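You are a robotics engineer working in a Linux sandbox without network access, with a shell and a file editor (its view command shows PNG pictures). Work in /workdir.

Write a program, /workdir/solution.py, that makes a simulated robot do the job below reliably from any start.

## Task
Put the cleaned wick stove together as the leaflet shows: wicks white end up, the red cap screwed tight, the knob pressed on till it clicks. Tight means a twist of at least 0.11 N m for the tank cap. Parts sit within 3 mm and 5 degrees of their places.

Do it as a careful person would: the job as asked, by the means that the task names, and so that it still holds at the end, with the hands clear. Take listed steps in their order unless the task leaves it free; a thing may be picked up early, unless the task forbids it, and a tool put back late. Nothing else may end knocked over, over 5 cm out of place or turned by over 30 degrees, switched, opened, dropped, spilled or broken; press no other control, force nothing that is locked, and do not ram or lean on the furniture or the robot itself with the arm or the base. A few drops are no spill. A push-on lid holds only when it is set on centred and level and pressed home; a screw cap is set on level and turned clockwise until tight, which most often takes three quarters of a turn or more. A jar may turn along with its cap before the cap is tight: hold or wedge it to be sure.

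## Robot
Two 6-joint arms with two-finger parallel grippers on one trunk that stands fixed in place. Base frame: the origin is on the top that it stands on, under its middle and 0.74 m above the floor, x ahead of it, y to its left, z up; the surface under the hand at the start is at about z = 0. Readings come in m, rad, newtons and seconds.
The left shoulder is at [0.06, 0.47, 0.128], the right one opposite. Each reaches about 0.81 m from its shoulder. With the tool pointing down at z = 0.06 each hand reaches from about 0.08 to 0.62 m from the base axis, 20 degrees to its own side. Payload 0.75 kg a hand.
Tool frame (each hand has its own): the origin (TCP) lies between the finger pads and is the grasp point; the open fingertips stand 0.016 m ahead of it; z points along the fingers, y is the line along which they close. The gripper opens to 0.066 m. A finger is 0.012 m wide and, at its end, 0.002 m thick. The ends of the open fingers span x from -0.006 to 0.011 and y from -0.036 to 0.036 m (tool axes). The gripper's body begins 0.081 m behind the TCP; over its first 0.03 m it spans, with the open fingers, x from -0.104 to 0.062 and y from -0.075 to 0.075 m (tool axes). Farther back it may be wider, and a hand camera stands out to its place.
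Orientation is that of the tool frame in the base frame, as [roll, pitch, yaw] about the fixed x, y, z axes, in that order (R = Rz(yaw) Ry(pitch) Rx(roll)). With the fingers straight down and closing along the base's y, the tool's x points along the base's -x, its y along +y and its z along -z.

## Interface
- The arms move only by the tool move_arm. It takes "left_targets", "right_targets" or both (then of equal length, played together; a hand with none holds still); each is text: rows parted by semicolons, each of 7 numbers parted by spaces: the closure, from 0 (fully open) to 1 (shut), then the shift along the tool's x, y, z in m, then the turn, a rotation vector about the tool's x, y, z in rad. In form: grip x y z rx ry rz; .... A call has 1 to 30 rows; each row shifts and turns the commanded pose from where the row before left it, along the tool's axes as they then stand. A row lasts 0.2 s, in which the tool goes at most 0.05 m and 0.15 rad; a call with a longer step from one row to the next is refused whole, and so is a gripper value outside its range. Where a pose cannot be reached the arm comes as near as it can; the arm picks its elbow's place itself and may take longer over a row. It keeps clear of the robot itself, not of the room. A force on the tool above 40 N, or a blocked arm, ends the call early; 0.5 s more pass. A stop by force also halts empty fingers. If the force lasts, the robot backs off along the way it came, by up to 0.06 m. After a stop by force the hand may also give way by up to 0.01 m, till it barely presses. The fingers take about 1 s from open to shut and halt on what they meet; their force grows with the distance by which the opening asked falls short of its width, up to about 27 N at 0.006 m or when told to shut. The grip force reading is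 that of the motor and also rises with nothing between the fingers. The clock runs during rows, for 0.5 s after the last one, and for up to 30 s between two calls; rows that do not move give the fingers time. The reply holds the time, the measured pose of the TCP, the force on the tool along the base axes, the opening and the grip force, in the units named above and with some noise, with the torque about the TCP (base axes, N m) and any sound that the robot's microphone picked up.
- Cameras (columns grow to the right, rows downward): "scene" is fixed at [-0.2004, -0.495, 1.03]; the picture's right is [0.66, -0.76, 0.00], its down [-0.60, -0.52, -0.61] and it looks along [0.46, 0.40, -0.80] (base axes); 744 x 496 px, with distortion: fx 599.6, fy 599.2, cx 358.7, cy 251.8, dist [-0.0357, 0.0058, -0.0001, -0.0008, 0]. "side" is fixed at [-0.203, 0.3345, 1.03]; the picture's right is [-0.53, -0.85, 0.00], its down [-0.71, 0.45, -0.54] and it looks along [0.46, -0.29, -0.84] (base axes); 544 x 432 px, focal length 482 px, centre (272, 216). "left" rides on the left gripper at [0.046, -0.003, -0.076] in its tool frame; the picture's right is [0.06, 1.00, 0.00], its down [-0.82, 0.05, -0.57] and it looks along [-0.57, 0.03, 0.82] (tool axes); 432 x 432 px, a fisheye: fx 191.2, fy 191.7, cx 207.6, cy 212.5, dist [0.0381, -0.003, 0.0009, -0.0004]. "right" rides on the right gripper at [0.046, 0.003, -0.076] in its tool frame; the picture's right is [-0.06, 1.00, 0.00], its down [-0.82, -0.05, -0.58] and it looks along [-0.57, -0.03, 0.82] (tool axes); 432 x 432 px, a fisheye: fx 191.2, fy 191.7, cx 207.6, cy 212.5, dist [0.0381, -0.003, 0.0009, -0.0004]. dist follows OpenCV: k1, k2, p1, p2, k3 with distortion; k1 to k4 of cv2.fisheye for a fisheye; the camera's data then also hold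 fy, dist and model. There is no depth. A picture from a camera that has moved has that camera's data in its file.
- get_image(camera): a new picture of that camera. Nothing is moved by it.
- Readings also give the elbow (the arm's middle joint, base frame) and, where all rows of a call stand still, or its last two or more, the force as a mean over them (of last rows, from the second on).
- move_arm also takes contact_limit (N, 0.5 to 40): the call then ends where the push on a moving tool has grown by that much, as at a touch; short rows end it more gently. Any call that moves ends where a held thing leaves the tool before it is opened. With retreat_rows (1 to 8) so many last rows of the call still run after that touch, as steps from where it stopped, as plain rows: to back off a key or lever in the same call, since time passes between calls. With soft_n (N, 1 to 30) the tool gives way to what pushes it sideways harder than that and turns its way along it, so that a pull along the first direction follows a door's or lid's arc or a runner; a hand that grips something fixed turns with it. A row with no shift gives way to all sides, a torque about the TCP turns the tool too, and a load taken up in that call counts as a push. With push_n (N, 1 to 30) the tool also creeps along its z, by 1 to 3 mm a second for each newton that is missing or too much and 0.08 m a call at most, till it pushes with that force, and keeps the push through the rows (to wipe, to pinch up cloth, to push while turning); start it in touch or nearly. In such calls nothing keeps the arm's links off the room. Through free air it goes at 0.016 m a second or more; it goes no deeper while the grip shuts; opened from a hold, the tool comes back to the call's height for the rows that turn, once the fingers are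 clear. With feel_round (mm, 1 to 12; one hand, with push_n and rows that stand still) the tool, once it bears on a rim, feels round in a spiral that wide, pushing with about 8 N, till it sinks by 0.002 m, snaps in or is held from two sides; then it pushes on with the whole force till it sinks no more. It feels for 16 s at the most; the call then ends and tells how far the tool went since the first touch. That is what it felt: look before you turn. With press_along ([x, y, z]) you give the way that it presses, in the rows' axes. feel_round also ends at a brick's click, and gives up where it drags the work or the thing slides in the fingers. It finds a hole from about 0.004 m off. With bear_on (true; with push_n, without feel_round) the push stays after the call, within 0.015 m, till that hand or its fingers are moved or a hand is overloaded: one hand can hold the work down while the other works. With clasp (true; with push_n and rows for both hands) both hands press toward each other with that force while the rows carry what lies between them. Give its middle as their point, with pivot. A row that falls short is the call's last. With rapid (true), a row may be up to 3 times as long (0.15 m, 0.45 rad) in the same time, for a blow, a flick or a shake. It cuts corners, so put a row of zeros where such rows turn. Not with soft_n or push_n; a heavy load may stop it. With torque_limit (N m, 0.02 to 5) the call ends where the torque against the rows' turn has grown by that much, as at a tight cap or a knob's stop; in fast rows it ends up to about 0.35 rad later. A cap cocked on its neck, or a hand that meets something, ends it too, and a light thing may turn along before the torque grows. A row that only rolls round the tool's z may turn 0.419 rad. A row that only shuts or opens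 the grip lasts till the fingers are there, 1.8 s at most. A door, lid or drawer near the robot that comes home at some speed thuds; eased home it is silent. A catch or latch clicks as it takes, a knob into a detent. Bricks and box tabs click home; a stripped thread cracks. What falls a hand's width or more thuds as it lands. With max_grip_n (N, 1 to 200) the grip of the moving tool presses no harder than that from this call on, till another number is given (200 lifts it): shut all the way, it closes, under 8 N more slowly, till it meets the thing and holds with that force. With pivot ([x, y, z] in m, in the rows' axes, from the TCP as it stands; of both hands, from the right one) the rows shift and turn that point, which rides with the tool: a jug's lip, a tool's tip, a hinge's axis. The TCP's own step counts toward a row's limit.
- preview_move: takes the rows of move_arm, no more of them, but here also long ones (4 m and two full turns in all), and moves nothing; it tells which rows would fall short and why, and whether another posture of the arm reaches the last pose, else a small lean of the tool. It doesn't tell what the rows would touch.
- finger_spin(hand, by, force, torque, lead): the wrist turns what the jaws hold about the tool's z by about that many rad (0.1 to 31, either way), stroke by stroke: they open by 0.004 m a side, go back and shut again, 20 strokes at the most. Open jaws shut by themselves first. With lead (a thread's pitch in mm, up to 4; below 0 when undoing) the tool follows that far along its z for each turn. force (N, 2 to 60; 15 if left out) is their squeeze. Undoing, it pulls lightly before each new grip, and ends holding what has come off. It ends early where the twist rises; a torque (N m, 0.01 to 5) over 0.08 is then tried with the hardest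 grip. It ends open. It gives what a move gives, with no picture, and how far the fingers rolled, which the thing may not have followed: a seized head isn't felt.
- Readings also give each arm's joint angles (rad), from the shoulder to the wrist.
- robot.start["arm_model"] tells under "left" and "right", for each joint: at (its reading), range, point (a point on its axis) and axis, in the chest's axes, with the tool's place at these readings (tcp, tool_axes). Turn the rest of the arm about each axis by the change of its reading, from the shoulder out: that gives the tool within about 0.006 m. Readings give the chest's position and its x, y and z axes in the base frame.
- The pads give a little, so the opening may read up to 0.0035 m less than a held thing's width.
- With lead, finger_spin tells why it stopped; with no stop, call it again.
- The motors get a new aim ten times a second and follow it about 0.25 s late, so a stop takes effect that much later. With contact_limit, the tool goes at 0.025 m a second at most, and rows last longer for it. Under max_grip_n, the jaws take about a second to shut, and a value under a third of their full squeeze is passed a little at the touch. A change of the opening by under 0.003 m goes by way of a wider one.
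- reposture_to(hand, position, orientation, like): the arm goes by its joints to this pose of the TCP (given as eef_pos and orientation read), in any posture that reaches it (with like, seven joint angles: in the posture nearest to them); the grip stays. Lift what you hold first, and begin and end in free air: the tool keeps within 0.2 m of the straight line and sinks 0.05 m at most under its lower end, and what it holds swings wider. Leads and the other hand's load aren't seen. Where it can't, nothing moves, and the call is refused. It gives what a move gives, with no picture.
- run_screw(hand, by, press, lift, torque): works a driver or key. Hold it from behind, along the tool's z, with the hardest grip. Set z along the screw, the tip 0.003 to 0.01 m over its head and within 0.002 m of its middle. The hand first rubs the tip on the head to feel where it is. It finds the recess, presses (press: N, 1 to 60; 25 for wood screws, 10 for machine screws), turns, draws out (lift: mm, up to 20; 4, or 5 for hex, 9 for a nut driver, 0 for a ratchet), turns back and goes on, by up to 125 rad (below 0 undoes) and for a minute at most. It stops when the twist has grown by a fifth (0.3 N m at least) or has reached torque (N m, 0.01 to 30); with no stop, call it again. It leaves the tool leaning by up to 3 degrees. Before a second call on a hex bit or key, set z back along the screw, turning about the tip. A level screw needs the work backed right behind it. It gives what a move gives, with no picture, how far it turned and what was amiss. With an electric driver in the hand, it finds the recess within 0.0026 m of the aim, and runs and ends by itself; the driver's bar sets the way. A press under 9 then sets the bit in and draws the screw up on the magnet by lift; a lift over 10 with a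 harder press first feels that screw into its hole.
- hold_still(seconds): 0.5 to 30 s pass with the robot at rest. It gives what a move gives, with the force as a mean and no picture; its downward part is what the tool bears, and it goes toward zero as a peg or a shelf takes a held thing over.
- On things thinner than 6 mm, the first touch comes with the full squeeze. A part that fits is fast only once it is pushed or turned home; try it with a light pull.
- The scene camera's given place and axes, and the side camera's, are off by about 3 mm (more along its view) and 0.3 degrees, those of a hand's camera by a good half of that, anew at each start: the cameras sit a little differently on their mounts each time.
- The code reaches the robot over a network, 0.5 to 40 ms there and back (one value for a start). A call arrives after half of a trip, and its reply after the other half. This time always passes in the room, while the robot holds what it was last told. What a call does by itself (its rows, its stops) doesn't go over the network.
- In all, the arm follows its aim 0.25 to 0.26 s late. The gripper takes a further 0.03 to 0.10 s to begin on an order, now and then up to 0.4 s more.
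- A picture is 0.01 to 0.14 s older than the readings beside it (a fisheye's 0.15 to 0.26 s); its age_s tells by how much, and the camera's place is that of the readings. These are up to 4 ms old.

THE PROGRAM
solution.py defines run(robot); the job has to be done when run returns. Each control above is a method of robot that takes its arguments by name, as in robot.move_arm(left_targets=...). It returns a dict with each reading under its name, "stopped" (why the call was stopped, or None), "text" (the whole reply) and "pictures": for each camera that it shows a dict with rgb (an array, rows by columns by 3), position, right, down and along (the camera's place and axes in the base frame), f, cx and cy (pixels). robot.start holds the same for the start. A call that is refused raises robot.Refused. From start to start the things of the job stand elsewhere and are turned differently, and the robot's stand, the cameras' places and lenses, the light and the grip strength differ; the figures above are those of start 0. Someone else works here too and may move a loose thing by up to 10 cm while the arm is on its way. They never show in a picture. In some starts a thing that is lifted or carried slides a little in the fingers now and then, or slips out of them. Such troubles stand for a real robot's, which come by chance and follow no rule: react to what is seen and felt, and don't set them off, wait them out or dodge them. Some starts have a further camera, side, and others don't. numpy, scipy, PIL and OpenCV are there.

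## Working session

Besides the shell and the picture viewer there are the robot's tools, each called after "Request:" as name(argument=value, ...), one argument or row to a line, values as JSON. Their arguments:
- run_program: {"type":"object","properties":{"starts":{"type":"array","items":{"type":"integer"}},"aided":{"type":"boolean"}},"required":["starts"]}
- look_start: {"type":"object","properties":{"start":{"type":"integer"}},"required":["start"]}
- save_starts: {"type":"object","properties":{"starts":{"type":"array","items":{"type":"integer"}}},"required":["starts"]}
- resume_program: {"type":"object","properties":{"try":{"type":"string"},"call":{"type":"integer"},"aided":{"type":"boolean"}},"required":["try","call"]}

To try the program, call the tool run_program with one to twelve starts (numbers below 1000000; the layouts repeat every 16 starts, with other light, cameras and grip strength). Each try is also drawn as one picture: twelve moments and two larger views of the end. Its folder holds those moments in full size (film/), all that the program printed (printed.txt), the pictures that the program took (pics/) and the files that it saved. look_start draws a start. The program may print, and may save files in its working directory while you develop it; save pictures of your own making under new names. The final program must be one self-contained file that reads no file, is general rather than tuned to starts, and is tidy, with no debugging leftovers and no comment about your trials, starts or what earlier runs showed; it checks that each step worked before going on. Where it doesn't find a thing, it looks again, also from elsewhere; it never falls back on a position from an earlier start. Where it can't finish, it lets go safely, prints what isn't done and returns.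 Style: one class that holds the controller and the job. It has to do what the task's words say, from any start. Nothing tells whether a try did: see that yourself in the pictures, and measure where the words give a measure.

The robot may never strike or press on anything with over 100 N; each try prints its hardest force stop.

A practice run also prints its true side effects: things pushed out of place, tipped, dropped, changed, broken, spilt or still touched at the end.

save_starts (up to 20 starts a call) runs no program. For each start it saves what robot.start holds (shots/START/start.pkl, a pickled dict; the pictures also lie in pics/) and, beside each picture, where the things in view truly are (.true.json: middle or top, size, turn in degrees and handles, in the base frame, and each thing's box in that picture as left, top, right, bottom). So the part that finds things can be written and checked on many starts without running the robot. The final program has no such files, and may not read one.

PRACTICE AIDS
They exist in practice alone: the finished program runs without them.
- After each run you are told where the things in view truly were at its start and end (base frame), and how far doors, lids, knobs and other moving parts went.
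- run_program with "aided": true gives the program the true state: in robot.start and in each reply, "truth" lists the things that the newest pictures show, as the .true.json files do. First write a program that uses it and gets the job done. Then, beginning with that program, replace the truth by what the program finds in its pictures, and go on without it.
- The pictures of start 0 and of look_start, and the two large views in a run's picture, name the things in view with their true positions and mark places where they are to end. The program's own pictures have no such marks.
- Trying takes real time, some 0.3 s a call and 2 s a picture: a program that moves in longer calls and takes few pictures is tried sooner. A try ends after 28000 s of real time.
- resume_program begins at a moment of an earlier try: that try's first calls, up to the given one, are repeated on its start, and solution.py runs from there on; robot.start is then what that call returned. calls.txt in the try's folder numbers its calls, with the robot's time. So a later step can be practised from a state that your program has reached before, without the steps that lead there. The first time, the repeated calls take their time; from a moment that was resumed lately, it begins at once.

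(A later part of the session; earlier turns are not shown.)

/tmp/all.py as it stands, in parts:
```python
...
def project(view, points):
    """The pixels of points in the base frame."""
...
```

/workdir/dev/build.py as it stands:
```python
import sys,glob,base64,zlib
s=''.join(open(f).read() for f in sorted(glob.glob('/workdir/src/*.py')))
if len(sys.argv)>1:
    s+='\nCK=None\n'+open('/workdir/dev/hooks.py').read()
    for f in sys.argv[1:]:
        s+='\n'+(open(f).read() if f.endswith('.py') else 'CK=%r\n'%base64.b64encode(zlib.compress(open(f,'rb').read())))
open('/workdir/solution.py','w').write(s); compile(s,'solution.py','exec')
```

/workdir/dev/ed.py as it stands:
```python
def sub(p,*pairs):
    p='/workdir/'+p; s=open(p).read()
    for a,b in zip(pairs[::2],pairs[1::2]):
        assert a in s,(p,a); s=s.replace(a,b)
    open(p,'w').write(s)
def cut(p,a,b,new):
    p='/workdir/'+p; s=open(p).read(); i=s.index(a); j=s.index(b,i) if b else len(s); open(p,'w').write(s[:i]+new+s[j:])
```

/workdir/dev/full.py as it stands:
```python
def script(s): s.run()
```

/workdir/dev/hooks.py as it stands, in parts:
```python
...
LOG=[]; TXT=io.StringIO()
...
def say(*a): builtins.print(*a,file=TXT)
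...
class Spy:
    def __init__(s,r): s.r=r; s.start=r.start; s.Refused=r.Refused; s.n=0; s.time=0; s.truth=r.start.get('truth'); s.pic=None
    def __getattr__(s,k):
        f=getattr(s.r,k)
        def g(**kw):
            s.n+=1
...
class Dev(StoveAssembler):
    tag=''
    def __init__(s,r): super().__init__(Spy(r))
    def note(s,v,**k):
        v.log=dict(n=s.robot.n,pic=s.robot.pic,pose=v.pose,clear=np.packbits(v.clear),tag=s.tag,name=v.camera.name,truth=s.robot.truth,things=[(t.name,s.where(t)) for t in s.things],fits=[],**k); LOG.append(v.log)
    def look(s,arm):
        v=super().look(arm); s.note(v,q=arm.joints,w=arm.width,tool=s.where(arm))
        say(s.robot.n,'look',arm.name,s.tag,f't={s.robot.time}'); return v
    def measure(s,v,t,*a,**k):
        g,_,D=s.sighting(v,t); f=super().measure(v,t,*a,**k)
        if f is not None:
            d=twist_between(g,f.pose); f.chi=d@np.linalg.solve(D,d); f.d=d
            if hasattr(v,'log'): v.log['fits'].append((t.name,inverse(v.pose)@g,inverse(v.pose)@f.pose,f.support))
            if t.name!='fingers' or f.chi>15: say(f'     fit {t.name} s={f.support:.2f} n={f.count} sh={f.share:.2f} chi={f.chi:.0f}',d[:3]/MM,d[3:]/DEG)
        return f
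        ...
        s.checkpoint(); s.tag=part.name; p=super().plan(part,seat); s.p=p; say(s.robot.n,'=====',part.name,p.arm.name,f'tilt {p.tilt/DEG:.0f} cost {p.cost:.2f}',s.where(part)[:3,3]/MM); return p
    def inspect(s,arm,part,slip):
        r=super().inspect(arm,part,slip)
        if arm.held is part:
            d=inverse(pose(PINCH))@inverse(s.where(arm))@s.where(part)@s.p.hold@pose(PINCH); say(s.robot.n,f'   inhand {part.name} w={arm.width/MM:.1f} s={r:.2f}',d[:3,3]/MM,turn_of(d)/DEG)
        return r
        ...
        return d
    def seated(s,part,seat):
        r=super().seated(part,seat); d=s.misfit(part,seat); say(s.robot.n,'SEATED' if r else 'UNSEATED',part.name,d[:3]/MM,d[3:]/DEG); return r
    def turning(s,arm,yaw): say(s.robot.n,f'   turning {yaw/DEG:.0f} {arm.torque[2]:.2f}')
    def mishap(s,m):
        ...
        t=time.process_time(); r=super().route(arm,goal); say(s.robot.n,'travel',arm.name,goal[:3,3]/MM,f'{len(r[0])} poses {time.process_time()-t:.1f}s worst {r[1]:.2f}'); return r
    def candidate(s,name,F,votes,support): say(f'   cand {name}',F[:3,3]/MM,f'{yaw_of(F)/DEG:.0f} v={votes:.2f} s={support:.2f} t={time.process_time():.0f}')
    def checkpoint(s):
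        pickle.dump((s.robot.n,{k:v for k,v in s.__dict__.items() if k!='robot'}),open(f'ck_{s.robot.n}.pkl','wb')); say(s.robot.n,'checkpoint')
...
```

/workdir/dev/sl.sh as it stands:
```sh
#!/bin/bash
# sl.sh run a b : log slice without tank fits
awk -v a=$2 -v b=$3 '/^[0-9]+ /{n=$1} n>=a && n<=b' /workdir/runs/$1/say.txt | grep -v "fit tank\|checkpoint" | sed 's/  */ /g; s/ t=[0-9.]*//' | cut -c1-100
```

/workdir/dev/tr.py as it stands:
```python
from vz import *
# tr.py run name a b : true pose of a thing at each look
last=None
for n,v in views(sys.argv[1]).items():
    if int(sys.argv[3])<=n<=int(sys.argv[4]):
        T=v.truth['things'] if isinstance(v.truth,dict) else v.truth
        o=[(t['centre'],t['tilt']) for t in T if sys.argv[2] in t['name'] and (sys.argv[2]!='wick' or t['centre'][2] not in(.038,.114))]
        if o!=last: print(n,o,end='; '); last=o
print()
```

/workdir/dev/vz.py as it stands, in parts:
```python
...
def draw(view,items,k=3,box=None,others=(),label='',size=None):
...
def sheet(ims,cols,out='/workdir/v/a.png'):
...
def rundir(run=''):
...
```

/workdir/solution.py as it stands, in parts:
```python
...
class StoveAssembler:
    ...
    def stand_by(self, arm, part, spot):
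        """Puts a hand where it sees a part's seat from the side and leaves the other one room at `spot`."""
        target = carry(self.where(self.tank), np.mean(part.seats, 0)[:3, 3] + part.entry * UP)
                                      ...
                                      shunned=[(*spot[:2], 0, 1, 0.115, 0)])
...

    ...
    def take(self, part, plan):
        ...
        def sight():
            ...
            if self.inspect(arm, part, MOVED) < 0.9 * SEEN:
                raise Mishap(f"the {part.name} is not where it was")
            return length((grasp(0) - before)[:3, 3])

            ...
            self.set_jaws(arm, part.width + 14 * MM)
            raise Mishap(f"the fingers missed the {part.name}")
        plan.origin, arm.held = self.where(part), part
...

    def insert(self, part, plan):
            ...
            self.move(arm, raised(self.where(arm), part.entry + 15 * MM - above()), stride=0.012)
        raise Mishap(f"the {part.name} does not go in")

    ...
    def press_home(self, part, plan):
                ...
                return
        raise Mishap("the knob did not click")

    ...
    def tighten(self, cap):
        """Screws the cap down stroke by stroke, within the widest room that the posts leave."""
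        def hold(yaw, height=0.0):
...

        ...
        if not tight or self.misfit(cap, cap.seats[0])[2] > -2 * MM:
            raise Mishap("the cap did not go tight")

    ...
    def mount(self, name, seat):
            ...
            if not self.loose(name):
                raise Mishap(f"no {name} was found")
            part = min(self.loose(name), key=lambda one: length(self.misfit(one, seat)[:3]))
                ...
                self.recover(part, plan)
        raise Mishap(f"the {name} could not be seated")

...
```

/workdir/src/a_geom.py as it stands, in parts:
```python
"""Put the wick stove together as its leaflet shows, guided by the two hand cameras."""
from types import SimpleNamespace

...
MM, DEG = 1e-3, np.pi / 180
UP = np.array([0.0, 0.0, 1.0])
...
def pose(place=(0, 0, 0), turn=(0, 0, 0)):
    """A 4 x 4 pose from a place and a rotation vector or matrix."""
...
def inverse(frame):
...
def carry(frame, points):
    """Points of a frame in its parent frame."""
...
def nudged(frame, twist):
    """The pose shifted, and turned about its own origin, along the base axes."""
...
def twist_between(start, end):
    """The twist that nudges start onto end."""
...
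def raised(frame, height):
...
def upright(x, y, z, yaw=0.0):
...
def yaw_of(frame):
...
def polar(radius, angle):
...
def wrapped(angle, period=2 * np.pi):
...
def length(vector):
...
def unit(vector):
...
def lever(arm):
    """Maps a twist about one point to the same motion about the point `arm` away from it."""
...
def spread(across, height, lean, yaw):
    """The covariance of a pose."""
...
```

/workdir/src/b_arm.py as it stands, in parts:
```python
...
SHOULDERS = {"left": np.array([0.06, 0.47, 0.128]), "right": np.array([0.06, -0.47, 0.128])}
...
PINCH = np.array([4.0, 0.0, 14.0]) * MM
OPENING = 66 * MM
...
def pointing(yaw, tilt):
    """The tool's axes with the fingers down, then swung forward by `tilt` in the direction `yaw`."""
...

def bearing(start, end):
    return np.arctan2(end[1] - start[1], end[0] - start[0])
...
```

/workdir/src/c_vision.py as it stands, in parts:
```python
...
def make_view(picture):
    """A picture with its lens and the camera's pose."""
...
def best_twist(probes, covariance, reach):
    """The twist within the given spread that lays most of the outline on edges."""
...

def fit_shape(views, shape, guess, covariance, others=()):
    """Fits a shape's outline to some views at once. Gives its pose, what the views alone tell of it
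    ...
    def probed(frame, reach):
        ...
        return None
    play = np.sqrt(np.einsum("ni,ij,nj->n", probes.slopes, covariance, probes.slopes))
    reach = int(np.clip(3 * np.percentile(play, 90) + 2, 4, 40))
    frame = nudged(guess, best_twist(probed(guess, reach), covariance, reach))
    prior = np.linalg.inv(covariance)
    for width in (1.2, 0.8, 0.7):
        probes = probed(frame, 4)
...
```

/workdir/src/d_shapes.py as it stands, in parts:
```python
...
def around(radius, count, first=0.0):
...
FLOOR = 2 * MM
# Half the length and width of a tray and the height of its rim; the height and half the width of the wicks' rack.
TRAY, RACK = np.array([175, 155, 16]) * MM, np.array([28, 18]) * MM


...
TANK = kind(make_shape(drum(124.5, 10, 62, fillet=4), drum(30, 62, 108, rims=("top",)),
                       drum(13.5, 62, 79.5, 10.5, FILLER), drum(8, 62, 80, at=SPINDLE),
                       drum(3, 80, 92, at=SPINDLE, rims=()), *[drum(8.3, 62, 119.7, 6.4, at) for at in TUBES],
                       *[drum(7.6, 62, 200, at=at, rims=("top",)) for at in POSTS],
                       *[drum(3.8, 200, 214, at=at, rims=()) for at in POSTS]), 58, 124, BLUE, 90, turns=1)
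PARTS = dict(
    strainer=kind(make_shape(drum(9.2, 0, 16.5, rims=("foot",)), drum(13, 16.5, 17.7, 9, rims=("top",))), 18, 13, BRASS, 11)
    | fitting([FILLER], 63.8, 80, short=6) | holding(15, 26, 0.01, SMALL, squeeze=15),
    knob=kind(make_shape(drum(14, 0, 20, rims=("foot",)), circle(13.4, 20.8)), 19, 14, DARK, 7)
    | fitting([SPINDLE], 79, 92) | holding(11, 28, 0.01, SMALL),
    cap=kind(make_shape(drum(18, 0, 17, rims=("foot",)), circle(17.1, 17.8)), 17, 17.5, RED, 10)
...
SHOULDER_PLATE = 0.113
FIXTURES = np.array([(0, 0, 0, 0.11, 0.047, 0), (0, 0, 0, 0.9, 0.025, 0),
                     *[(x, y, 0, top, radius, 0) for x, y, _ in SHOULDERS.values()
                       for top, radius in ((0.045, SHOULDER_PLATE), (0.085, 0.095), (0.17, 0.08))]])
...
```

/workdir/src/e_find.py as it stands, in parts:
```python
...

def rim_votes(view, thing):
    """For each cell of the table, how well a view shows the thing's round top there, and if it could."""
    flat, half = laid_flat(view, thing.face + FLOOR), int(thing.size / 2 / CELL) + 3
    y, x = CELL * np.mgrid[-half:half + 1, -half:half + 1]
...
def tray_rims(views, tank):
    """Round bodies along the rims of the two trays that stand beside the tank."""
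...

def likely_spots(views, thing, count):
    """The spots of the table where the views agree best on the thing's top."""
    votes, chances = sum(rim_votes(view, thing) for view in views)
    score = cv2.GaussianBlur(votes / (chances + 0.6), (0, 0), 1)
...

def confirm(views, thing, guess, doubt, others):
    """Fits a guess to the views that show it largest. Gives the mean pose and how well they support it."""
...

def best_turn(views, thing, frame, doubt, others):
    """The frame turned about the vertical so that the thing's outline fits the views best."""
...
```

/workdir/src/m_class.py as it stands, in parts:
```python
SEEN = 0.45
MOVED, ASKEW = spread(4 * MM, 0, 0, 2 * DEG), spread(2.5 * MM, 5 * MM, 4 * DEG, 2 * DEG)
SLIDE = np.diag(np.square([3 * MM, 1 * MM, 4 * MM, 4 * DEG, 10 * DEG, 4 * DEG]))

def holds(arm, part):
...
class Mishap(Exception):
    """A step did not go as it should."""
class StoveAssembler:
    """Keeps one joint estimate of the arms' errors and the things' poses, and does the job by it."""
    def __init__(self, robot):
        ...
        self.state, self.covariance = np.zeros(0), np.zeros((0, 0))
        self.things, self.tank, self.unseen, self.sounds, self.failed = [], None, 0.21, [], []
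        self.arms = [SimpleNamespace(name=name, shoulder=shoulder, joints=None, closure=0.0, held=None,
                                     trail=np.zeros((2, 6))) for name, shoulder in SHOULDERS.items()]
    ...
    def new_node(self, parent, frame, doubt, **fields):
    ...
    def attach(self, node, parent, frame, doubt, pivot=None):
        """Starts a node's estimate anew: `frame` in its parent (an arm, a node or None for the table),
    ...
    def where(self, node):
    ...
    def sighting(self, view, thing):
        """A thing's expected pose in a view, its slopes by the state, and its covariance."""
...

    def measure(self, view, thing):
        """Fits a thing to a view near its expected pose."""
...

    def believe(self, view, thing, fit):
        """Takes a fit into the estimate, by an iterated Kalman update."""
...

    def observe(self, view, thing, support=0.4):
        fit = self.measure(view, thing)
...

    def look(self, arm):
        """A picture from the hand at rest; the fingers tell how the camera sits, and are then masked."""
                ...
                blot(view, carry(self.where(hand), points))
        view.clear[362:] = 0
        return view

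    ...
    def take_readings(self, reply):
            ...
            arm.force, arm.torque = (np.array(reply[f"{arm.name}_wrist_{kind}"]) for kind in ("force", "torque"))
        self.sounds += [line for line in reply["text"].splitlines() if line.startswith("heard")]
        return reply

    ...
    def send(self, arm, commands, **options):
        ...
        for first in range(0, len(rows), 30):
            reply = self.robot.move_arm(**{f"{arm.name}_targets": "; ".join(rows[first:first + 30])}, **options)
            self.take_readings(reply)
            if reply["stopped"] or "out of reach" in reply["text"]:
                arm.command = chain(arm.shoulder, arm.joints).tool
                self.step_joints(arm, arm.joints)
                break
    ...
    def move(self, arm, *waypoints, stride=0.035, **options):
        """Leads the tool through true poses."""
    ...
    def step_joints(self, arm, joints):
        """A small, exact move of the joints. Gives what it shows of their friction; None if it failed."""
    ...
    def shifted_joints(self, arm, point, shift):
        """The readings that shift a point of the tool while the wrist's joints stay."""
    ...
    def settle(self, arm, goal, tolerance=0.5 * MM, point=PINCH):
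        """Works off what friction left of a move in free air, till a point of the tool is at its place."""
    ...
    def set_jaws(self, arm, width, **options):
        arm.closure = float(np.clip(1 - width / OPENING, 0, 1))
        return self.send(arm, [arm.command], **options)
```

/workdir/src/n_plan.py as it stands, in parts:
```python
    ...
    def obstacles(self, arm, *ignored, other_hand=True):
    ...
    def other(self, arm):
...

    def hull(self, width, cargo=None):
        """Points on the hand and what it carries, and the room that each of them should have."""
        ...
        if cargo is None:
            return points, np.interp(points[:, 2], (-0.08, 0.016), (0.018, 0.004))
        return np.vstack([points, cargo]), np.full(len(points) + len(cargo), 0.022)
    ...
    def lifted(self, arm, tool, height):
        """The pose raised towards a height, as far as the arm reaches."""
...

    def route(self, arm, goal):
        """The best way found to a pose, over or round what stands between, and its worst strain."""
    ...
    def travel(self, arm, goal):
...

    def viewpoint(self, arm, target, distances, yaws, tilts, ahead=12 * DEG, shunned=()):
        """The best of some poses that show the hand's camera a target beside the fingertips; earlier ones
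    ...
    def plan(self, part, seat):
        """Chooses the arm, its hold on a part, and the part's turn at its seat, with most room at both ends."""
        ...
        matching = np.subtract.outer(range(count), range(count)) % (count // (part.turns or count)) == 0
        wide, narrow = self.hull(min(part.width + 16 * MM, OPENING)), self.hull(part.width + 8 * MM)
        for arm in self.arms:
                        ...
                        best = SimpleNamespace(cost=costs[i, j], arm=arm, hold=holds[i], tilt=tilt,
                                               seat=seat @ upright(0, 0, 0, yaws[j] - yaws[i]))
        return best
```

```bash
cd /workdir && cat > src/o_survey.py <<'E'

    # ------------------------------------------------------------ finding the things

    def park(self, arm):
        heading = 0.4 * bearing(arm.shoulder, (0.4, 0))
        goal = pose((*(arm.shoulder[:2] + polar(0.27, heading)), 0.27), pointing(heading, 0.2))
        if length(twist_between(self.where(arm), goal)) > 0.05:
            self.travel(arm, goal)

    def view_of(self, arm, target, turn=0.0, distance=0.32, tilts=(-8, 5, 20, 35), ahead=0.0):
        """A hand's picture of a target, taken from the side `turn` or as near to that as there is room."""
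        yaws = bearing(arm.shoulder, target) + turn + DEG * np.array([0, 25, -25, 50, -50])
        goal, strain = self.viewpoint(arm, target, (distance, distance + 0.06), yaws, DEG * np.array(tilts), ahead)
        if strain < 0.5:
            with suppress(Mishap):
                self.travel(arm, goal)
        return self.look(arm)

    def fixed_views(self):
        names = [name for name in self.robot.start["pictures"] if name not in SHOULDERS]
        return [make_view(self.robot.get_image(camera=name)["pictures"][name]) for name in names]

    def find_tank(self, arm):
        """Searches a hand's pictures for the tank, wherever it was thought to be."""
        tank, doubt = self.tank, spread(8 * MM, 8 * MM, 2 * DEG, 4 * DEG)
        self.forget(tank)
        self.park(self.other(arm))
        for x, y, turn in ((0.33, 0, 0), (0.33, 0, 0.7), (0.3, -0.2, -0.5), (0.3, 0.2, 0.5), (0.2, 0, -0.7)):
            view = self.view_of(arm, (x, y, 0.08), turn, 0.33, (12, 25, 32, 40), 12 * DEG)
            for spot, _ in likely_spots([view], tank, 3):
                frame, support = confirm([view], tank, best_turn([view], tank, upright(*spot, 0), doubt), doubt)
                if support > SEEN:
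                    if length(twist_between(self.where(tank), frame) * (1, 1, 0, 0, 0, 0.25)) > 0.045:
                        self.attach(tank, None, upright(*frame[:2, 3], 0, yaw_of(frame)), 100 * MOVED)
                    if self.observe(view, tank, start=frame):
                        self.things.append(tank)
                        return
        raise Mishap("the tank was not found")

    def calibrate(self, arm):
        """Learns an arm's errors from views of the tank in several postures. Gives the views."""
        self.find_tank(arm)
        views = []
        for turn in DEG * np.array([50, -50, 25, -25, 0]):
            view = self.view_of(arm, carry(self.where(self.tank), 0.08 * UP), turn, 0.3, (12, 25, 32, 40), 12 * DEG)
            views += [view] * view.shows_tank
            if len(views) == 2:
                return views
        raise Mishap(f"the {arm.name} camera does not make out the tank")

    def sweep_table(self, arm, turn=0.0):
        self.park(self.other(arm))
        return [self.view_of(arm, (x, y * np.sign(arm.shoulder[1]), 0), turn)
                for x, y in ((0.12, 0.13), (0.2, 0.3), (0.33, 0.22), (0.38, 0.42), (0.25, 0.42))]

    def loose(self, name):
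        return [thing for thing in self.things if thing.name == name and thing.parent is None]

    def missing(self, name):
        return len(PARTS[name]["seats"]) - sum(thing.name == name for thing in self.things)

    def forget(self, thing):
        self.things = [other for other in self.things if other is not thing]

    def find_parts(self, views, name, leaning=False):
        """Adds the parts of this name that the views show on the table and that are not yet known."""
        part, wanted, found = SimpleNamespace(**PARTS[name]), self.missing(name), []
        doubt = spread(3 * MM, 1 * MM, 0, 4 * DEG * bool(part.turns)) + leaning * LEANING
        taken = [(row[:2], row[4]) for row in FIXTURES if row[3] > 0.05]
        taken += [(self.where(thing)[:2, 3], thing.size / 2) for thing in self.things if thing.name != "stand"]
        for spot, votes in likely_spots(views, part, wanted + 4, FLOOR + leaning * TRAY[2] / 2) if wanted else ():
            if sum(merit > votes + 0.75 for merit, _ in found) >= wanted:
                break
            if all(length(spot - at) > 0.8 * (radius + part.size / 2) for at, radius in taken):
                guess = best_turn(views, part, upright(*spot, FLOOR + leaning * TRAY[2] / 2), doubt, self.scenery())
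                frame, support = confirm(views, part, guess, doubt, self.scenery())
                if support > SEEN and (support + votes > 0.8 or leaning and support > 0.52):
                    found.append((support + votes, frame))
        for _, frame in sorted(found, key=lambda one: -one[0])[:wanted]:
            self.things.append(self.new_node(None, frame, 2 * doubt, name=name, **PARTS[name]))

    def survey(self):
        """Calibrates both arms and finds the parts, the trays and the rack."""
        views = self.calibrate(self.right)
        self.unseen = LOOSE_HEIGHT
        views += self.sweep_table(self.right) + self.calibrate(self.left) + self.sweep_table(self.left)
        rims = tray_rims(views, self.where(self.tank))
        for turn in (1.1, -1.1, None):
            for name in sorted(PARTS, key=lambda name: -PARTS[name]["size"]):
                self.find_parts(views, name)
            if turn is None or not any(map(self.missing, PARTS)):
                break
            views = self.fixed_views() + [view for arm in self.arms for view in self.sweep_table(arm, turn)]
        self.fixtures = np.vstack([FIXTURES, rims, rack_under([self.where(wick) for wick in self.loose("wick")])])
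        self.unseen = 0

    def search(self, arm, name, spot):
        """Looks for a lost part: first round the spot where it was, then all over the table."""
        self.unseen, wanted = LOOSE_HEIGHT, self.missing(name)
        self.park(self.other(arm))
        views = [self.view_of(arm, (*spot[:2], 0), turn) for turn in (0, 1, -1)]
        for turn in (0.3, -1.1, None):
            self.find_parts(views, name)
            if self.missing(name) == wanted and PARTS[name]["size"] > 0.05:
                self.find_parts(views, name, leaning=True)
            if turn is None or self.missing(name) < wanted:
                break
            views = self.sweep_table(arm, turn) + self.sweep_table(self.other(arm), turn)
        self.unseen = 0
E
cat > src/p_job.py <<'E'

    # ------------------------------------------------------------ handling parts

    def stand_by(self, arm, part, spot, sides=(25, 32, 18, 10, 0)):
        """Puts a hand where it sees a part's seat from the side and leaves the other one room at `spot`."""
        target = carry(self.where(self.tank), np.mean(part.seats, 0)[:3, 3] + part.entry * UP)
        yaws = bearing(arm.shoulder, target) + np.sign(arm.shoulder[1]) * DEG * np.array(sides)
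        goal, strain = self.viewpoint(arm, target, (0.3, 0.34, 0.38), yaws, DEG * np.array([50, 40, 58]), 12 * DEG,
                                      shunned=[(*spot[:2], 0, 1, 0.115, 0)])
        if strain > 0.5:
            self.park(arm)
        elif length(twist_between(self.where(arm), goal)) > 0.03:
            self.travel(arm, goal)

    def inspect(self, part, slip, *arms):
        return self.track([self.look(arm) for arm in arms], part, slip)

    def misfit(self, part, seat):
        return twist_between(self.where(self.tank) @ seat, self.where(part))

    def tool_for(self, arm, seat, height):
        """The pose of the tool that brings what it holds to a height over a seat."""
        return raised(self.where(self.tank) @ seat, height) @ inverse(self.where(arm.held)) @ self.where(arm)

    def rise(self, arm, height):
        self.move(arm, self.lifted(arm, self.where(arm), self.where(arm)[2, 3] + height), stride=0.014)

    def take(self, part, plan):
        """Comes down on a part under sight, grips it and lifts it a little."""
        arm, clear = plan.arm, part.height - part.grip + 8 * MM

        def grasp(height):
            return raised(self.where(part) @ plan.hold, height)

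        def sight():
            before = grasp(0)
            if self.inspect(part, MOVED, arm) < 0.9 * SEEN:
                raise Mishap(f"the {part.name} is not where it was")
            return length((grasp(0) - before)[:3, 3])

        self.stand_by(self.other(arm), part, grasp(0)[:3, 3])
        arm.closure = closure_for(part.width + 16 * MM)
        self.travel(arm, grasp(clear + 18 * MM))
        if sight() > 4 * MM:
            self.move(arm, grasp(clear + 8 * MM))
            sight()
        self.move(arm, grasp(clear))
        self.settle(arm, grasp(clear), 1.5 * MM)
        self.move(arm, grasp(0), stride=0.012)
        sight()
        self.settle(arm, grasp(0), 0.8 * MM)
        self.set_jaws(arm, 0, max_grip_n=part.squeeze)
        if not holds(arm, part):
            self.set_jaws(arm, part.width + 14 * MM)
            raise Mishap(f"the fingers missed the {part.name}")
        tool, origin, arm.held = self.where(arm), self.where(part), part
        self.attach(part, arm, inverse(tool) @ origin, SLIDE / 9, pose(PINCH))
        # A wide part may reach under the shoulder's plate: it is drawn out before it is lifted.
        outward = (origin[:3, 3] - arm.shoulder) * (1, 1, 0)
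        drawn = pose(unit(outward) * max(SHOULDER_PLATE + part.size / 2 - length(outward), 0))
        part.origin = inverse(self.where(self.tank)) @ drawn @ origin
        self.move(arm, raised(tool, 7 * MM), drawn @ raised(tool, 9 * MM), drawn @ raised(tool, 0.04), stride=0.012)
        self.inspect(part, SLIDE, arm)

    def sink(self, arm, seat, entry, clear, *watchers):
        """Lowers the held part into a seat that it enters at the height `entry` over it."""
        part = arm.held

        def goal(height):
            return self.tool_for(arm, seat @ upright(*aside, 0), height)

        def foot():
            return (inverse(self.where(arm)) @ self.where(part))[:3, 3]

        def above():
            return self.misfit(part, seat)[2]

        for aside in [(0, 0), (0, 0), *around(1.2 * MM, 4)]:
            self.unsettle(part, SLIDE / 25)
            self.inspect(part, SLIDE, arm)
            self.move(arm, goal(min(above(), clear + 15 * MM)), goal(entry + 10 * MM), stride=0.012)
            self.settle(arm, goal(entry + 8 * MM), 0.8 * MM, foot())
            self.inspect(part, SLIDE, arm, *watchers)
            with suppress(Mishap):
                self.settle(arm, goal(entry + 2.5 * MM), point=foot())
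                for depth in (0.5 * MM, 4 * MM):
                    shift = carry(goal(entry - depth), foot()) - self.where(part)[:3, 3]
                    self.step_joints(arm, self.shifted_joints(arm, foot(), shift))
                for height in sorted({max(part.short - 2 * MM, entry - 10 * MM), part.short - 2 * MM}, reverse=True):
                    self.move(arm, goal(height), stride=0.006)
                    if above() > height + 7 * MM:
                        break
                self.inspect(part, SLIDE, arm)
                if part.short + 2 * MM < above() < entry - 4 * MM:
                    self.move(arm, goal(part.short - 6 * MM), stride=0.006)
                if above() < part.short + 2.5 * MM:
                    return
            self.rise(arm, entry + 15 * MM - above())
        raise Mishap(f"the {part.name} does not go in")

    def insert(self, arm, seat):
        part, helper = arm.held, self.other(arm)
        self.travel(arm, self.tool_for(arm, seat, part.clear + 25 * MM))
        self.stand_by(helper, part, self.where(arm)[:3, 3])
        self.sink(arm, seat, part.entry, part.clear, helper)

    def press_home(self, arm, seat):
        """Presses the held knob down, a little harder each time, till it is heard to click."""
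        for depth in (5, 9, 14, 20):
            self.move(arm, self.tool_for(arm, seat, -depth * MM))
            if self.clicked:
                self.move(arm, self.where(arm))
                return
        raise Mishap("the knob did not click")

    def let_go(self, arm):
        part, arm.held = arm.held, None
        self.attach(part, None, self.where(part), ASKEW)
        self.set_jaws(arm, part.width + 12 * MM)
        self.rise(arm, part.height - part.grip + 20 * MM)
        self.unsettle(self.tank, MOVED / 200)

    def put_back(self, arm):
        """Sets the held part down where it was taken, or failing that on whatever is just below."""
        part = arm.held
        entry = max(part.shape.sunk, part.short + 4 * MM)
        try:
            self.travel(arm, raised(self.where(self.tank) @ part.origin @ part.hold, entry + 30 * MM))
            self.sink(arm, part.origin, entry, entry)
        except Mishap:
            with suppress(Mishap):
                self.move(arm, raised(self.where(arm), FLOOR - self.where(part)[2, 3]), contact_limit=20)
        self.let_go(arm)

    def seated(self, arm, part, seat):
        """Tells whether a part is seen to sit in its seat, from other sides if in doubt. If not, it is loose again."""
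        for side in (None, 0, 40):
            if side is not None:
                self.park(self.other(arm))
                self.view_of(arm, carry(self.where(self.tank) @ seat, part.height * UP), side * DEG, 0.22, (12, 25, 35))
                self.stand_by(self.other(arm), part, self.where(arm)[:3, 3], (side, 20))
            self.attach(part, self.tank, seat, PLAY, raised(seat, part.height))
            support = self.inspect(part, ASKEW, arm, self.other(arm))
            misfit = lever(part.height * UP) @ self.misfit(part, seat)
            if support > SEEN and length(misfit[:2]) < 2.6 * MM and misfit[2] < 2.3 * MM and length(misfit[3:5]) < 5 * DEG:
                self.attach(part, self.tank, seat, PLAY)
                return True
        self.attach(part, None, self.where(part), ASKEW / 4)
        if support < SEEN:
            self.forget(part)
        return False

    def fetch_and_fit(self, part, seat):
        """One try at a part. Tells whether it is then seated; a part that got away is searched for."""
        plan, self.clicked = self.plan(part, seat), False
        arm, part.hold, wanted = plan.arm, plan.hold, self.missing(part.name)
        self.tried.append(self.where(part) @ plan.hold)
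        try:
            self.take(part, plan)
            self.insert(arm, plan.seat)
            if part.name == "knob":
                self.press_home(arm, plan.seat)
            self.let_go(arm)
        except Mishap as mishap:
            print(f"Trying again: {mishap}.")
            if arm.held and holds(arm, part):
                self.put_back(arm)
            else:
                self.attach(part, None, self.where(part), ASKEW)
                arm.held = None
                self.rise(arm, 0.06)
            arm.closure = 0.0
        if length(self.misfit(part, seat)[:2]) > 0.05:
            self.forget(part)
        elif self.seated(arm, part, plan.seat):
            return True
        if self.missing(part.name) > wanted:
            self.search(arm, part.name, self.where(part)[:3, 3])
        return False

    def mount(self, name, seat):
        """Takes a part to a seat, and goes on till it is seen to sit there. Gives the part."""
        self.tried = []
        for _ in range(8):
            if not self.loose(name):
                raise Mishap(f"no {name} was found")
            part = min(self.loose(name), key=lambda one: length(self.misfit(one, seat)[:3]))
            if self.fetch_and_fit(part, seat):
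                return part
        raise Mishap(f"the {name} could not be seated")

    def tighten(self, cap):
        """Screws the cap down stroke by stroke, within the widest room that the posts leave."""
        def hold(yaw, height=0.0):
            return pose(self.where(cap)[:3, 3] + (cap.grip + height) * UP, pointing(yaw, tilt)) @ pose(-PINCH)

        def stroke(start, end):
            """Grips the cap and turns it. Tells whether it stopped at the torque TIGHT."""
            self.move(arm, *map(hold, np.linspace(heading(), start, 5)[1:]))
            self.settle(arm, hold(start), 0.8 * MM)
            self.set_jaws(arm, 0, max_grip_n=cap.squeeze)
            if not holds(arm, cap):
                raise Mishap("the fingers missed the cap")
            reply = self.move(arm, *[hold(yaw, -2 * MM) for yaw in np.linspace(start, end, 17)[1:]], torque_limit=0.1)
            stuck = False
            for yaw in np.arange(heading() - 4 * DEG, end - 4 * DEG, -4 * DEG) if reply["stopped"] else ():
                self.move(arm, hold(yaw, -2 * MM))
                stuck = arm.torque[2] > TIGHT
                if stuck:
                    self.move(arm, self.where(arm))
                    break
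            self.set_jaws(arm, cap.width + 12 * MM)
            self.unsettle(cap, spread(0.2 * MM, 1 * MM, 0.2 * DEG, 0))
            self.unsettle(self.tank, MOVED / 200)
            return stuck

        def heading():
            return first + wrapped(yaw_of(self.where(arm)) + np.pi - first)

        choices, hull, yaws = [], self.hull(cap.width + 12 * MM), DEG * np.arange(0, 360, 10)
        for arm in self.arms:
            bodies = self.obstacles(arm, cap, other_hand=False)
            for tilt in (-9 * DEG, 9 * DEG):
                strains = [self.strain(arm, hold(yaw), hull, bodies) for yaw in yaws]
                choices += [(np.roll(strains, 8 - k)[:9].sum(), arm, tilt, yaw) for k, yaw in enumerate(yaws)]
        _, arm, tilt, first = min(choices, key=lambda choice: choice[0])
        self.stand_by(self.other(arm), cap, self.where(cap)[:3, 3])
        arm.closure = closure_for(cap.width + 12 * MM)
        self.travel(arm, hold(first - 30 * DEG, 35 * MM))
        self.inspect(cap, ASKEW, arm, self.other(arm))
        self.move(arm, hold(first, 15 * MM))
        for count in range(1, 40):
            stuck = stroke(first, first - yaws[8])
            if stuck or count % 4 == 0:
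                self.inspect(cap, ASKEW, arm, self.other(arm))
            if stuck and self.misfit(cap, cap.seats[0])[2] < -3.5 * MM:
                self.rise(arm, 35 * MM)
                return
            if stuck:
                # A cap that binds while it is still high sits cocked: it is turned back and started anew.
                stroke(first - yaws[8], first)
        raise Mishap("the cap did not go tight")

    # ------------------------------------------------------------ the job

    def clear_hands(self):
        for arm in sorted(self.arms, key=lambda arm: arm.held is None):
            with suppress(Mishap):
                if arm.held:
                    self.put_back(arm)
                self.park(arm)

    def run(self):
        left_to_do = list(PARTS)
        try:
            self.survey()
            for name, part in PARTS.items():
                tank = self.where(self.tank)
                for seat in sorted(part["seats"], key=lambda one: -length((tank @ one)[:3, 3] - self.left.shoulder)):
                    mounted = self.mount(name, seat)
                if name == "cap":
                    self.tighten(mounted)
                left_to_do.remove(name)
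            print("The stove is put together.")
        except Mishap as mishap:
            print(f"Stopped because {mishap}. Not done: {', '.join(left_to_do)}.")
        finally:
            self.clear_hands()


def run(robot):
    StoveAssembler(robot).run()
E
cat > /tmp/e.py <<'E'
import sys; sys.path.insert(0,'/workdir/dev')
from ed import *
sub('src/a_geom.py','from types','from contextlib import suppress\nfrom types')
sub('src/b_arm.py','def bearing','def closure_for(width):\n    return float(np.clip(1 - width / OPENING, 0, 1))\n\n\ndef bearing')
sub('src/c_vision.py','covariance, others=()):','covariance, others=(), start=None):',
'''    play = np.sqrt(np.einsum("ni,ij,nj->n", probes.slopes, covariance, probes.slopes))
    reach = int(np.clip(3 * np.percentile(play, 90) + 2, 4, 40))
    frame = nudged(guess, best_twist(probed(guess, reach), covariance, reach))
    prior = np.linalg.inv(covariance)
''','''    if start is None:
        play = np.sqrt(np.einsum("ni,ij,nj->n", probes.slopes, covariance, probes.slopes))
        reach = int(np.clip(3 * np.percentile(play, 90) + 2, 4, 40))
        start = nudged(guess, best_twist(probed(guess, reach), covariance, reach))
    frame, prior = start, np.linalg.inv(covariance)
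''')
sub('src/d_shapes.py','''# Half the length and width of a tray and the height of its rim; the height and half the width of the wicks' rack.
TRAY, RACK = np.array([175, 155, 16]) * MM, np.array([28, 18]) * MM
''','''# Half the length, half the width and the height of a tray and of the wicks' rack.
TRAY, RACK = np.array([175, 155, 16]) * MM, np.array([146, 15, 24]) * MM
TANK_HEIGHT, LOOSE_HEIGHT = 0.21, 0.105
''','sunk=30','sunk=26')
sub('src/e_find.py','def rim_votes(view, thing):','def rim_votes(view, thing, floor):','thing.face + FLOOR','thing.face + floor','def likely_spots(views, thing, count):','def likely_spots(views, thing, count, floor=FLOOR):','rim_votes(view, thing) for','rim_votes(view, thing, floor) for',
'guess, doubt, others):','guess, doubt, others=()):','frame, doubt, others):','frame, doubt, others=()):',
'def likely_spots','''def rack_under(wicks):
    """Round bodies that fill the rack in which wicks with these poses stand."""
    if len(wicks) < 2:
        return np.zeros((0, 6))
    spots = np.array(wicks)[:, :2, 3]
    axes = np.linalg.svd(spots - spots.mean(0))[2]
    grid = (RACK[:2] - 4 * MM) * np.mgrid[-1:1:41j, -1:1:4j].reshape(2, -1).T
    return np.array([(*at, 0, RACK[2], 5 * MM, 0) for at in spots.mean(0) + grid @ axes])


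def likely_spots''')
cut('src/m_class.py','    def measure','    def believe','''    def scenery(self, thing=None):
        return [(other.shape, self.where(other)) for other in self.things if other is not thing]

    def measure(self, views, thing, start=None):
        """Fits a thing to views, within the doubt that the first of them leaves of its expected pose."""
        guess, _, doubt = [self.sighting(view, thing) for view in views][0]
        return fit_shape(views, thing.shape, guess, doubt, self.scenery(thing), start)

''')
cut('src/m_class.py','    def observe','    def look','''    def observe(self, view, thing, support=SEEN, start=None):
        """Takes a thing into the estimate if a view shows it well enough, and tells whether it does."""
        fit = self.measure([view], thing, start)
        if fit is None or fit.support < support:
            return False
        self.believe(view, thing, fit)
        return True

    def unsettle(self, thing, doubt):
        self.covariance[thing.cells, thing.cells] += doubt

    def track(self, views, thing, slip):
        """Observes a thing that may have moved by the covariance `slip`. Gives how well the views support it."""
        near = self.measure(views, thing)
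        if near is None:
            return 0
        self.unsettle(thing, slip)
        fit = self.measure(views, thing)
        if fit is None or fit.support < max(near.support + 0.045, SEEN):
            self.unsettle(thing, -slip)
            fit = near
        for view in views:
            self.observe(view, thing, 0.85 * SEEN, fit.pose)
        return fit.support

''')
sub('src/m_class.py','''        view.clear[362:] = 0
''','''        view.clear[int(view.centre[1] + 0.78 * view.focal[1]):] = 0
        view.shows_tank = any(thing is self.tank for thing in self.things) and self.observe(view, self.tank)
''','''        self.things, self.tank, self.unseen, self.sounds, self.failed = [], None, 0.21, [], []
''','''        self.things, self.unseen, self.clicked, self.tried = [], TANK_HEIGHT, False, []
        self.tank = self.new_node(None, np.eye(4), MOVED, name="tank", **TANK)
''','''        self.sounds += [line for line in reply["text"].splitlines() if line.startswith("heard")]
''','''        for line in reply["text"].splitlines():
            if line.startswith("heard"):
                self.clicked = "pop" not in line and (self.clicked or "snap" in line or "click" in line)
''','float(np.clip(1 - width / OPENING, 0, 1))','closure_for(width)',
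'''MOVED, ASKEW = spread(4 * MM, 0, 0, 2 * DEG), spread(2.5 * MM, 5 * MM, 4 * DEG, 2 * DEG)
''','''TIGHT = 0.28
MOVED, LEANING = spread(4 * MM, 0, 0, 2 * DEG), spread(3 * MM, 6 * MM, 6 * DEG, 0)
PLAY, ASKEW = spread(0.8 * MM, 0.6 * MM, 0.4 * DEG, 1 * DEG), spread(2 * MM, 4 * MM, 3 * DEG, 2 * DEG)
''','''            reply = self.robot.move_arm(**{f"{arm.name}_targets": "; ".join(rows[first:first + 30])}, **options)
''','''            try:
                reply = self.robot.move_arm(**{f"{arm.name}_targets": "; ".join(rows[first:first + 30])}, **options)
            except self.robot.Refused as refusal:
                raise Mishap(f"a move of the {arm.name} hand was refused") from refusal
''')
sub('src/n_plan.py','self.failed','self.tried','yaws, tilts, ahead=12 * DEG, shunned','yaws, tilts, ahead, shunned',
'''    def hull(self, width, cargo=None):''','''    def hull(self, width, cargo=None, room=4 * MM):''','(0.018, 0.004))','(0.018, room))',
'self.hull(min(part.width + 16 * MM, OPENING))','self.hull(min(part.width + 16 * MM, OPENING), room=9 * MM)',
'''seat @ upright(0, 0, 0, yaws[j] - yaws[i]))
''','''seat @ upright(0, 0, 0, yaws[j] - yaws[i]))
        if best.cost == np.inf:
            raise Mishap(f"the {part.name} is out of reach")
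''')
sub('dev/hooks.py','''    def note(s,v,**k):
        v.log=dict(n=s.robot.n,pic=s.robot.pic,pose=v.pose,clear=np.packbits(v.clear),tag=s.tag,name=v.camera.name,truth=s.robot.truth,things=[(t.name,s.where(t)) for t in s.things],fits=[],**k); LOG.append(v.log)
''','''    def note(s,v,**k):
        v.log=dict(n=s.robot.n,pic=s.robot.pic,pose=v.pose,clear=np.packbits(v.clear),tag=s.tag,name=v.camera.name,truth=s.robot.truth,things=[(t.name,s.where(t)) for t in s.things],fits=[],**k); LOG.append(v.log)
''','''        v=super().look(arm); s.note(v,q=arm.joints,w=arm.width,tool=s.where(arm))
        say(s.robot.n,'look',arm.name,s.tag,f't={s.robot.time}'); return v''','''        say(s.robot.n+2,'look',arm.name,s.tag,f't={s.robot.time}')
        v=super().look(arm); s.note(v,q=arm.joints,w=arm.width,tool=s.where(arm)); return v''',
'''    def measure(s,v,t,*a,**k):
        g,_,D=s.sighting(v,t); f=super().measure(v,t,*a,**k)''','''    def measure(s,vs,t,start=None):
        v=vs[0]; g,_,D=s.sighting(v,t); f=super().measure(vs,t,start)''',"if t.name!='fingers' or f.chi>15:","if (t.name!='fingers' or f.chi>15) and (start is None or t.name=='tank'):",
'''    def inspect(s,arm,part,slip):
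        r=super().inspect(arm,part,slip)''','''    def inspect(s,part,slip,arm,*o):
        r=super().inspect(part,slip,arm,*o)''',
'''    def seated(s,part,seat):
        r=super().seated(part,seat); d=s.misfit(part,seat); say(s.robot.n,'SEATED' if r else 'UNSEATED',part.name,d[:3]/MM,d[3:]/DEG); return r
''','''    def seated(s,arm,part,seat):
        n=s.robot.n; r=super().seated(arm,part,seat); d=s.misfit(part,seat)
        if s.robot.n>n+4: say(n+4,'NOTE doubt')
        say(s.robot.n,'SEATED' if r else 'UNSEATED',part.name,d[:3]/MM,d[3:]/DEG); return r
    def rise(s,arm,h):
        if arm.held: say(s.robot.n,'NOTE again')
        return super().rise(arm,h)
    def find_parts(s,views,name,leaning=False):
        n=len(s.things); super().find_parts(views,name,leaning)
        say(s.robot.n,'found',name,leaning,[s.where(t)[:3,3]/MM for t in s.things[n:]],'NOTE missing'*bool(s.missing(name)))
''','''    def __init__(s,r): super().__init__(Spy(r))''','''    def __init__(s,r):
        super().__init__(Spy(r))
        def init(m,t): Exception.__init__(m,t); say(s.robot.n,'MISHAP',t)
        Mishap.__init__=init''')
cut('dev/hooks.py','    def turning','    def route','')
cut('dev/hooks.py','    def candidate','    def checkpoint','')
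E
python3 /tmp/e.py; python3 dev/build.py dev/full.py; cd dev; cat tplan.py; python3 tplan.py 2 4 7 | cut -c1-250
```

```text
from offline import *
for i in map(int,sys.argv[1:]):
    s=world(i); o=[]
    for name,K in PARTS.items():
        for S in sorted(K['seats'],key=lambda S:-length((s.where(s.tank)@S)[:3,3]-s.left.shoulder)):
            if not s.loose(name): o.append('?'); continue
            t=min(s.loose(name),key=lambda one:length(s.misfit(one,S)[:3])); p=s.plan(t,S)
            if p.cost==np.inf: o.append(name+' NONE'); continue
            o.append(f'{name[:2]}{p.arm.name[0].upper()}{p.tilt/DEG:.0f}:{p.cost:.1f}'); s.attach(t,s.tank,p.seat,spread(0,0,0,0))
    print(i,*o)
2 stL20:0.3 knL0:0.3 caL20:0.4 riR0:0.2 wiL35:0.5 wiL35:0.5 wiL30:0.5 wiL25:0.4 wiL25:0.4 wiL20:0.3 wiL20:0.3 wiL20:0.3 inR0:0.2 spR0:0.2 miR0:0.3 ouR0:0.2 stL25:0.5
4 stL20:0.3 knL0:0.3 caL20:0.4 riR0:0.2 wiL35:0.5 wiL35:0.5 wiL30:0.5 wiL25:0.4 wiL25:0.4 wiL20:0.3 wiL20:0.3 wiL20:0.3 inR0:0.3 spR0:0.2 miR0:0.3 ouR0:0.3 stL25:0.5
7 stL20:0.4 knL0:0.3 caL20:0.4 riR0:0.2 wiL35:0.5 wiL35:0.5 wiL30:0.5 wiL25:0.4 wiL25:0.4 wiL20:0.3 wiL20:0.3 wiL20:0.3 inR0:0.2 spR0:0.3 miR0:0.3 ouR0:0.3 stL25:0.5
```

```bash
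cd /workdir && cat > /tmp/e.py <<'E'
import sys; sys.path.insert(0,'/workdir/dev')
from ed import *
sub('src/o_survey.py','''        views = self.calibrate(self.right)
        self.unseen = LOOSE_HEIGHT
        views += self.sweep_table(self.right) + self.calibrate(self.left) + self.sweep_table(self.left)
''','''        self.calibrate(self.right)
        views = self.calibrate(self.left) + self.sweep_table(self.left) + self.sweep_table(self.right)
''','''        views = []
        for turn in DEG''','''        self.unseen, views = LOOSE_HEIGHT, []
        for turn in DEG''')
sub('src/p_job.py','''        if length(self.misfit(part, seat)[:2]) > 0.05:
''','''        if length(self.misfit(part, seat)[:2]) > 0.05 or self.where(part)[2, 3] < 0.04:
''','''            if support > SEEN and length(misfit[:2]) < 2.6 * MM and misfit[2] < 2.3 * MM and length(misfit[3:5]) < 5 * DEG:
''','''            in_place = length(misfit[:2]) < 2.6 * MM and misfit[2] < 2.3 * MM and length(misfit[3:5]) < 5 * DEG
            if support > SEEN and in_place and (self.clicked or part.name != "knob"):
''')
sub('dev/hooks.py',"    def checkpoint(s):","""    def survey(s):
        super().survey(); T=s.where(s.tank); say(s.robot.n,'TANK',T[:3,3]/MM,f'{yaw_of(T)/DEG:.1f}',len(s.fixtures))
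    def checkpoint(s):""")
E
python3 /tmp/e.py; python3 dev/build.py dev/full.py; cd dev; cat > t1.py <<'E'
from vz import *
import re
ims=[[],[]]
for r in [11,12,15,16,18,19,20,24]:
    V=views(f'016_start{r}'); txt=open(rundir(f'016_start{r}')+'/say.txt').read()
    n=int(re.findall(r'^(\d+) (?:UN)?SEATED strainer',txt,re.M)[0])
    for k,v in enumerate([V[n-2],[v for v in V.values() if v.name=='right'][0]]):
        c=project(v,carry(dict(v.things)['tank']@PARTS['strainer']['seats'][0],.017*UP)).astype(int); h=30 if k==0 else 15
        ims[k].append(draw(v,[],size=150,box=[c[0]-h,c[1]-h,c[0]+h,c[1]+h]))
sheet(ims[0]+ims[1],8)
E
python3 t1.py
```

```text
(no output)
```

View /workdir/v/a.png

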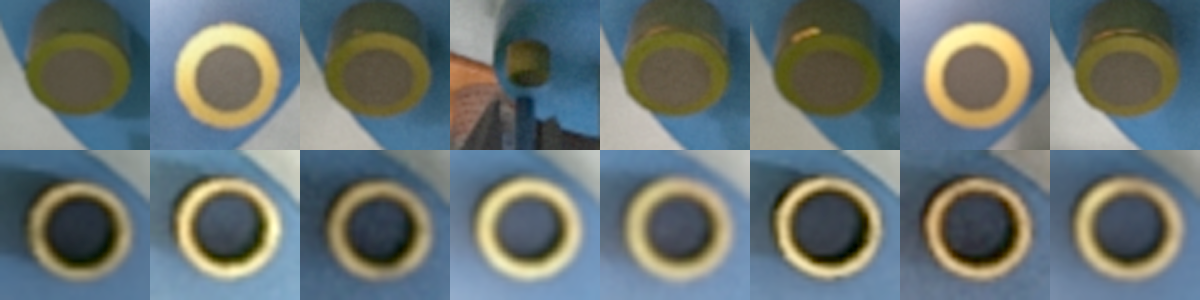

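Request:
run_program(
  starts=[14,34],
  aided=true,
)

```text
start 14: the program ran to its end; ended at 1023 s after 885 calls; force stops 0; side effects: none; picture: runs/017_start14/film.png
truly, at the start (base frame, m): fuel strainer middle [0.204, 0.449, 0.009], turned -26.0 degrees; burner ring middle [0.271, -0.459, 0.024], turned -90.0 degrees; stove wick middle [0.263, 0.367, 0.038], turned -90.0 degrees; stove wick middle [0.263, 0.332, 0.038], turned -90.0 degrees; stove wick middle [0.263, 0.297, 0.038], turned -90.0 degrees; stove wick middle [0.263, 0.262, 0.038], turned -90.0 degrees; stove wick middle [0.263, 0.227, 0.038], turned -90.0 degrees; stove wick middle [0.263, 0.192, 0.038], turned -90.0 degrees; stove wick middle [0.263, 0.157, 0.038], turned -90.0 degrees; stove wick middle [0.263, 0.122, 0.038], turned -90.0 degrees; inner sleeve middle [0.251, -0.32, 0.039], turned 96.0 degrees; middle sleeve middle [0.458, -0.481, 0.047], turned -90.0 degrees; outer sleeve middle [0.447, -0.325, 0.054], turned -90.0 degrees; flame spreader middle [0.093, -0.196, 0.014], turned 153.0 degrees; pot stand middle [0.413, 0.245, 0.02], turned -90.0 degrees; tank cap middle [0.21, 0.245, 0.013], turned -90.0 degrees
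truly, at the end (base frame, m): fuel strainer middle [0.238, -0.113, 0.073], turned 136.0 degrees; burner ring middle [0.336, -0.074, 0.128], turned -45.0 degrees; stove wick middle [0.316, -0.032, 0.114], turned 180.0 degrees; stove wick middle [0.29, -0.057, 0.114], turned -91.0 degrees; stove wick middle [0.353, -0.031, 0.114], turned -91.0 degrees; stove wick middle [0.29, -0.095, 0.114], turned -92.0 degrees; stove wick middle [0.38, -0.057, 0.114], turned -74.0 degrees; stove wick middle [0.316, -0.12, 0.114], turned -61.0 degrees; stove wick middle [0.379, -0.094, 0.114], turned -75.0 degrees; inner sleeve middle [0.336, -0.074, 0.147], turned 127.0 degrees; middle sleeve middle [0.336, -0.074, 0.155], turned -60.0 degrees; outer sleeve middle [0.336, -0.075, 0.162], turned -46.0 degrees; flame spreader middle [0.336, -0.074, 0.188], turned 138.0 degrees; pot stand middle [0.344, -0.075, 0.216], turned -90.0 degrees; tank cap middle [0.238, -0.113, 0.08], turned -150.0 degrees; wick knob middle [0.237, -0.038, 0.091], turned -165.0 degrees
The stove is put together.

start 34: the program ran to its end; ended at 1040 s after 867 calls; force stops 0; side effects: none; picture: runs/017_start34/film.png
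truly, at the start (base frame, m): fuel strainer middle [0.226, 0.37, 0.013], turned -164.0 degrees; burner ring middle [0.239, -0.475, 0.024], turned -87.0 degrees; stove wick middle [0.263, 0.367, 0.038], turned -90.0 degrees; stove wick middle [0.263, 0.332, 0.038], turned -90.0 degrees; stove wick middle [0.263, 0.297, 0.038], turned -90.0 degrees; stove wick middle [0.263, 0.262, 0.038], turned -90.0 degrees; stove wick middle [0.263, 0.227, 0.038], turned -90.0 degrees; stove wick middle [0.263, 0.192, 0.038], turned -90.0 degrees; stove wick middle [0.263, 0.157, 0.038], turned -90.0 degrees; stove wick middle [0.263, 0.122, 0.038], turned -90.0 degrees; inner sleeve middle [0.278, -0.309, 0.039], turned -87.0 degrees; middle sleeve middle [0.427, -0.487, 0.047], turned -87.0 degrees; outer sleeve middle [0.408, -0.332, 0.054], turned -87.0 degrees; flame spreader middle [0.12, -0.149, 0.014], turned 70.0 degrees; pot stand middle [0.413, 0.245, 0.02], turned -90.0 degrees; tank cap middle [0.21, 0.245, 0.013], turned -90.0 degrees
truly, at the end (base frame, m): fuel strainer middle [0.238, -0.113, 0.073], turned 135.0 degrees; burner ring middle [0.336, -0.074, 0.128], turned -45.0 degrees; stove wick middle [0.316, -0.032, 0.114], turned -164.0 degrees; stove wick middle [0.291, -0.057, 0.114], turned -91.0 degrees; stove wick middle [0.353, -0.032, 0.114], turned -88.0 degrees; stove wick middle [0.29, -0.095, 0.114], turned -74.0 degrees; stove wick middle [0.379, -0.057, 0.114], turned -75.0 degrees; stove wick middle [0.317, -0.119, 0.114], turned -75.0 degrees; stove wick middle [0.38, -0.094, 0.114], turned -55.0 degrees; stove wick middle [0.354, -0.12, 0.114], turned -44.0 degrees; inner sleeve middle [0.336, -0.074, 0.147], turned -57.0 degrees; middle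 sleeve middle [0.336, -0.075, 0.155], turned -71.0 degrees; outer sleeve middle [0.336, -0.075, 0.162], turned -41.0 degrees; flame spreader middle [0.336, -0.075, 0.188], turned 54.0 degrees; pot stand middle [0.344, -0.075, 0.216], turned -90.0 degrees; tank cap middle [0.238, -0.114, 0.08], turned -179.0 degrees
Trying again: the stand slipped out of the fingers.
The stove is put together.
```

```bash
cd /workdir && python3 dev/ev.py 017 800 | sed 's/wi wi wi/wi3/g'; grep -h TANK runs/017*/say.txt
```

```text
017_start14 st kn ca ri [362 slid wick -1,0,-5,-0,-2,-0] wi3 [504 slid wick -0,1,2,1,8,-0] wi3 [624 NOTE again] wi wi in sp mi ou st
017_start34 [58   left hand out of reach, : row 1 (row 1: the arm would meet the robot's body; short by 0.003 m and 0.0 rad)] st [127 slid knob -1,0,2,2,7,-0] kn ca ri wi3 wi3 wi wi in sp mi ou [808  stopped in row 11 (left hand): the held thing left the tool] [809 MISHAP the stand slipped out of the fingers] st
51 TANK [339.4 -77.6 -0.0] -0.3 660
51 TANK [337.8 -75.8 0.0] -0.2 660
```

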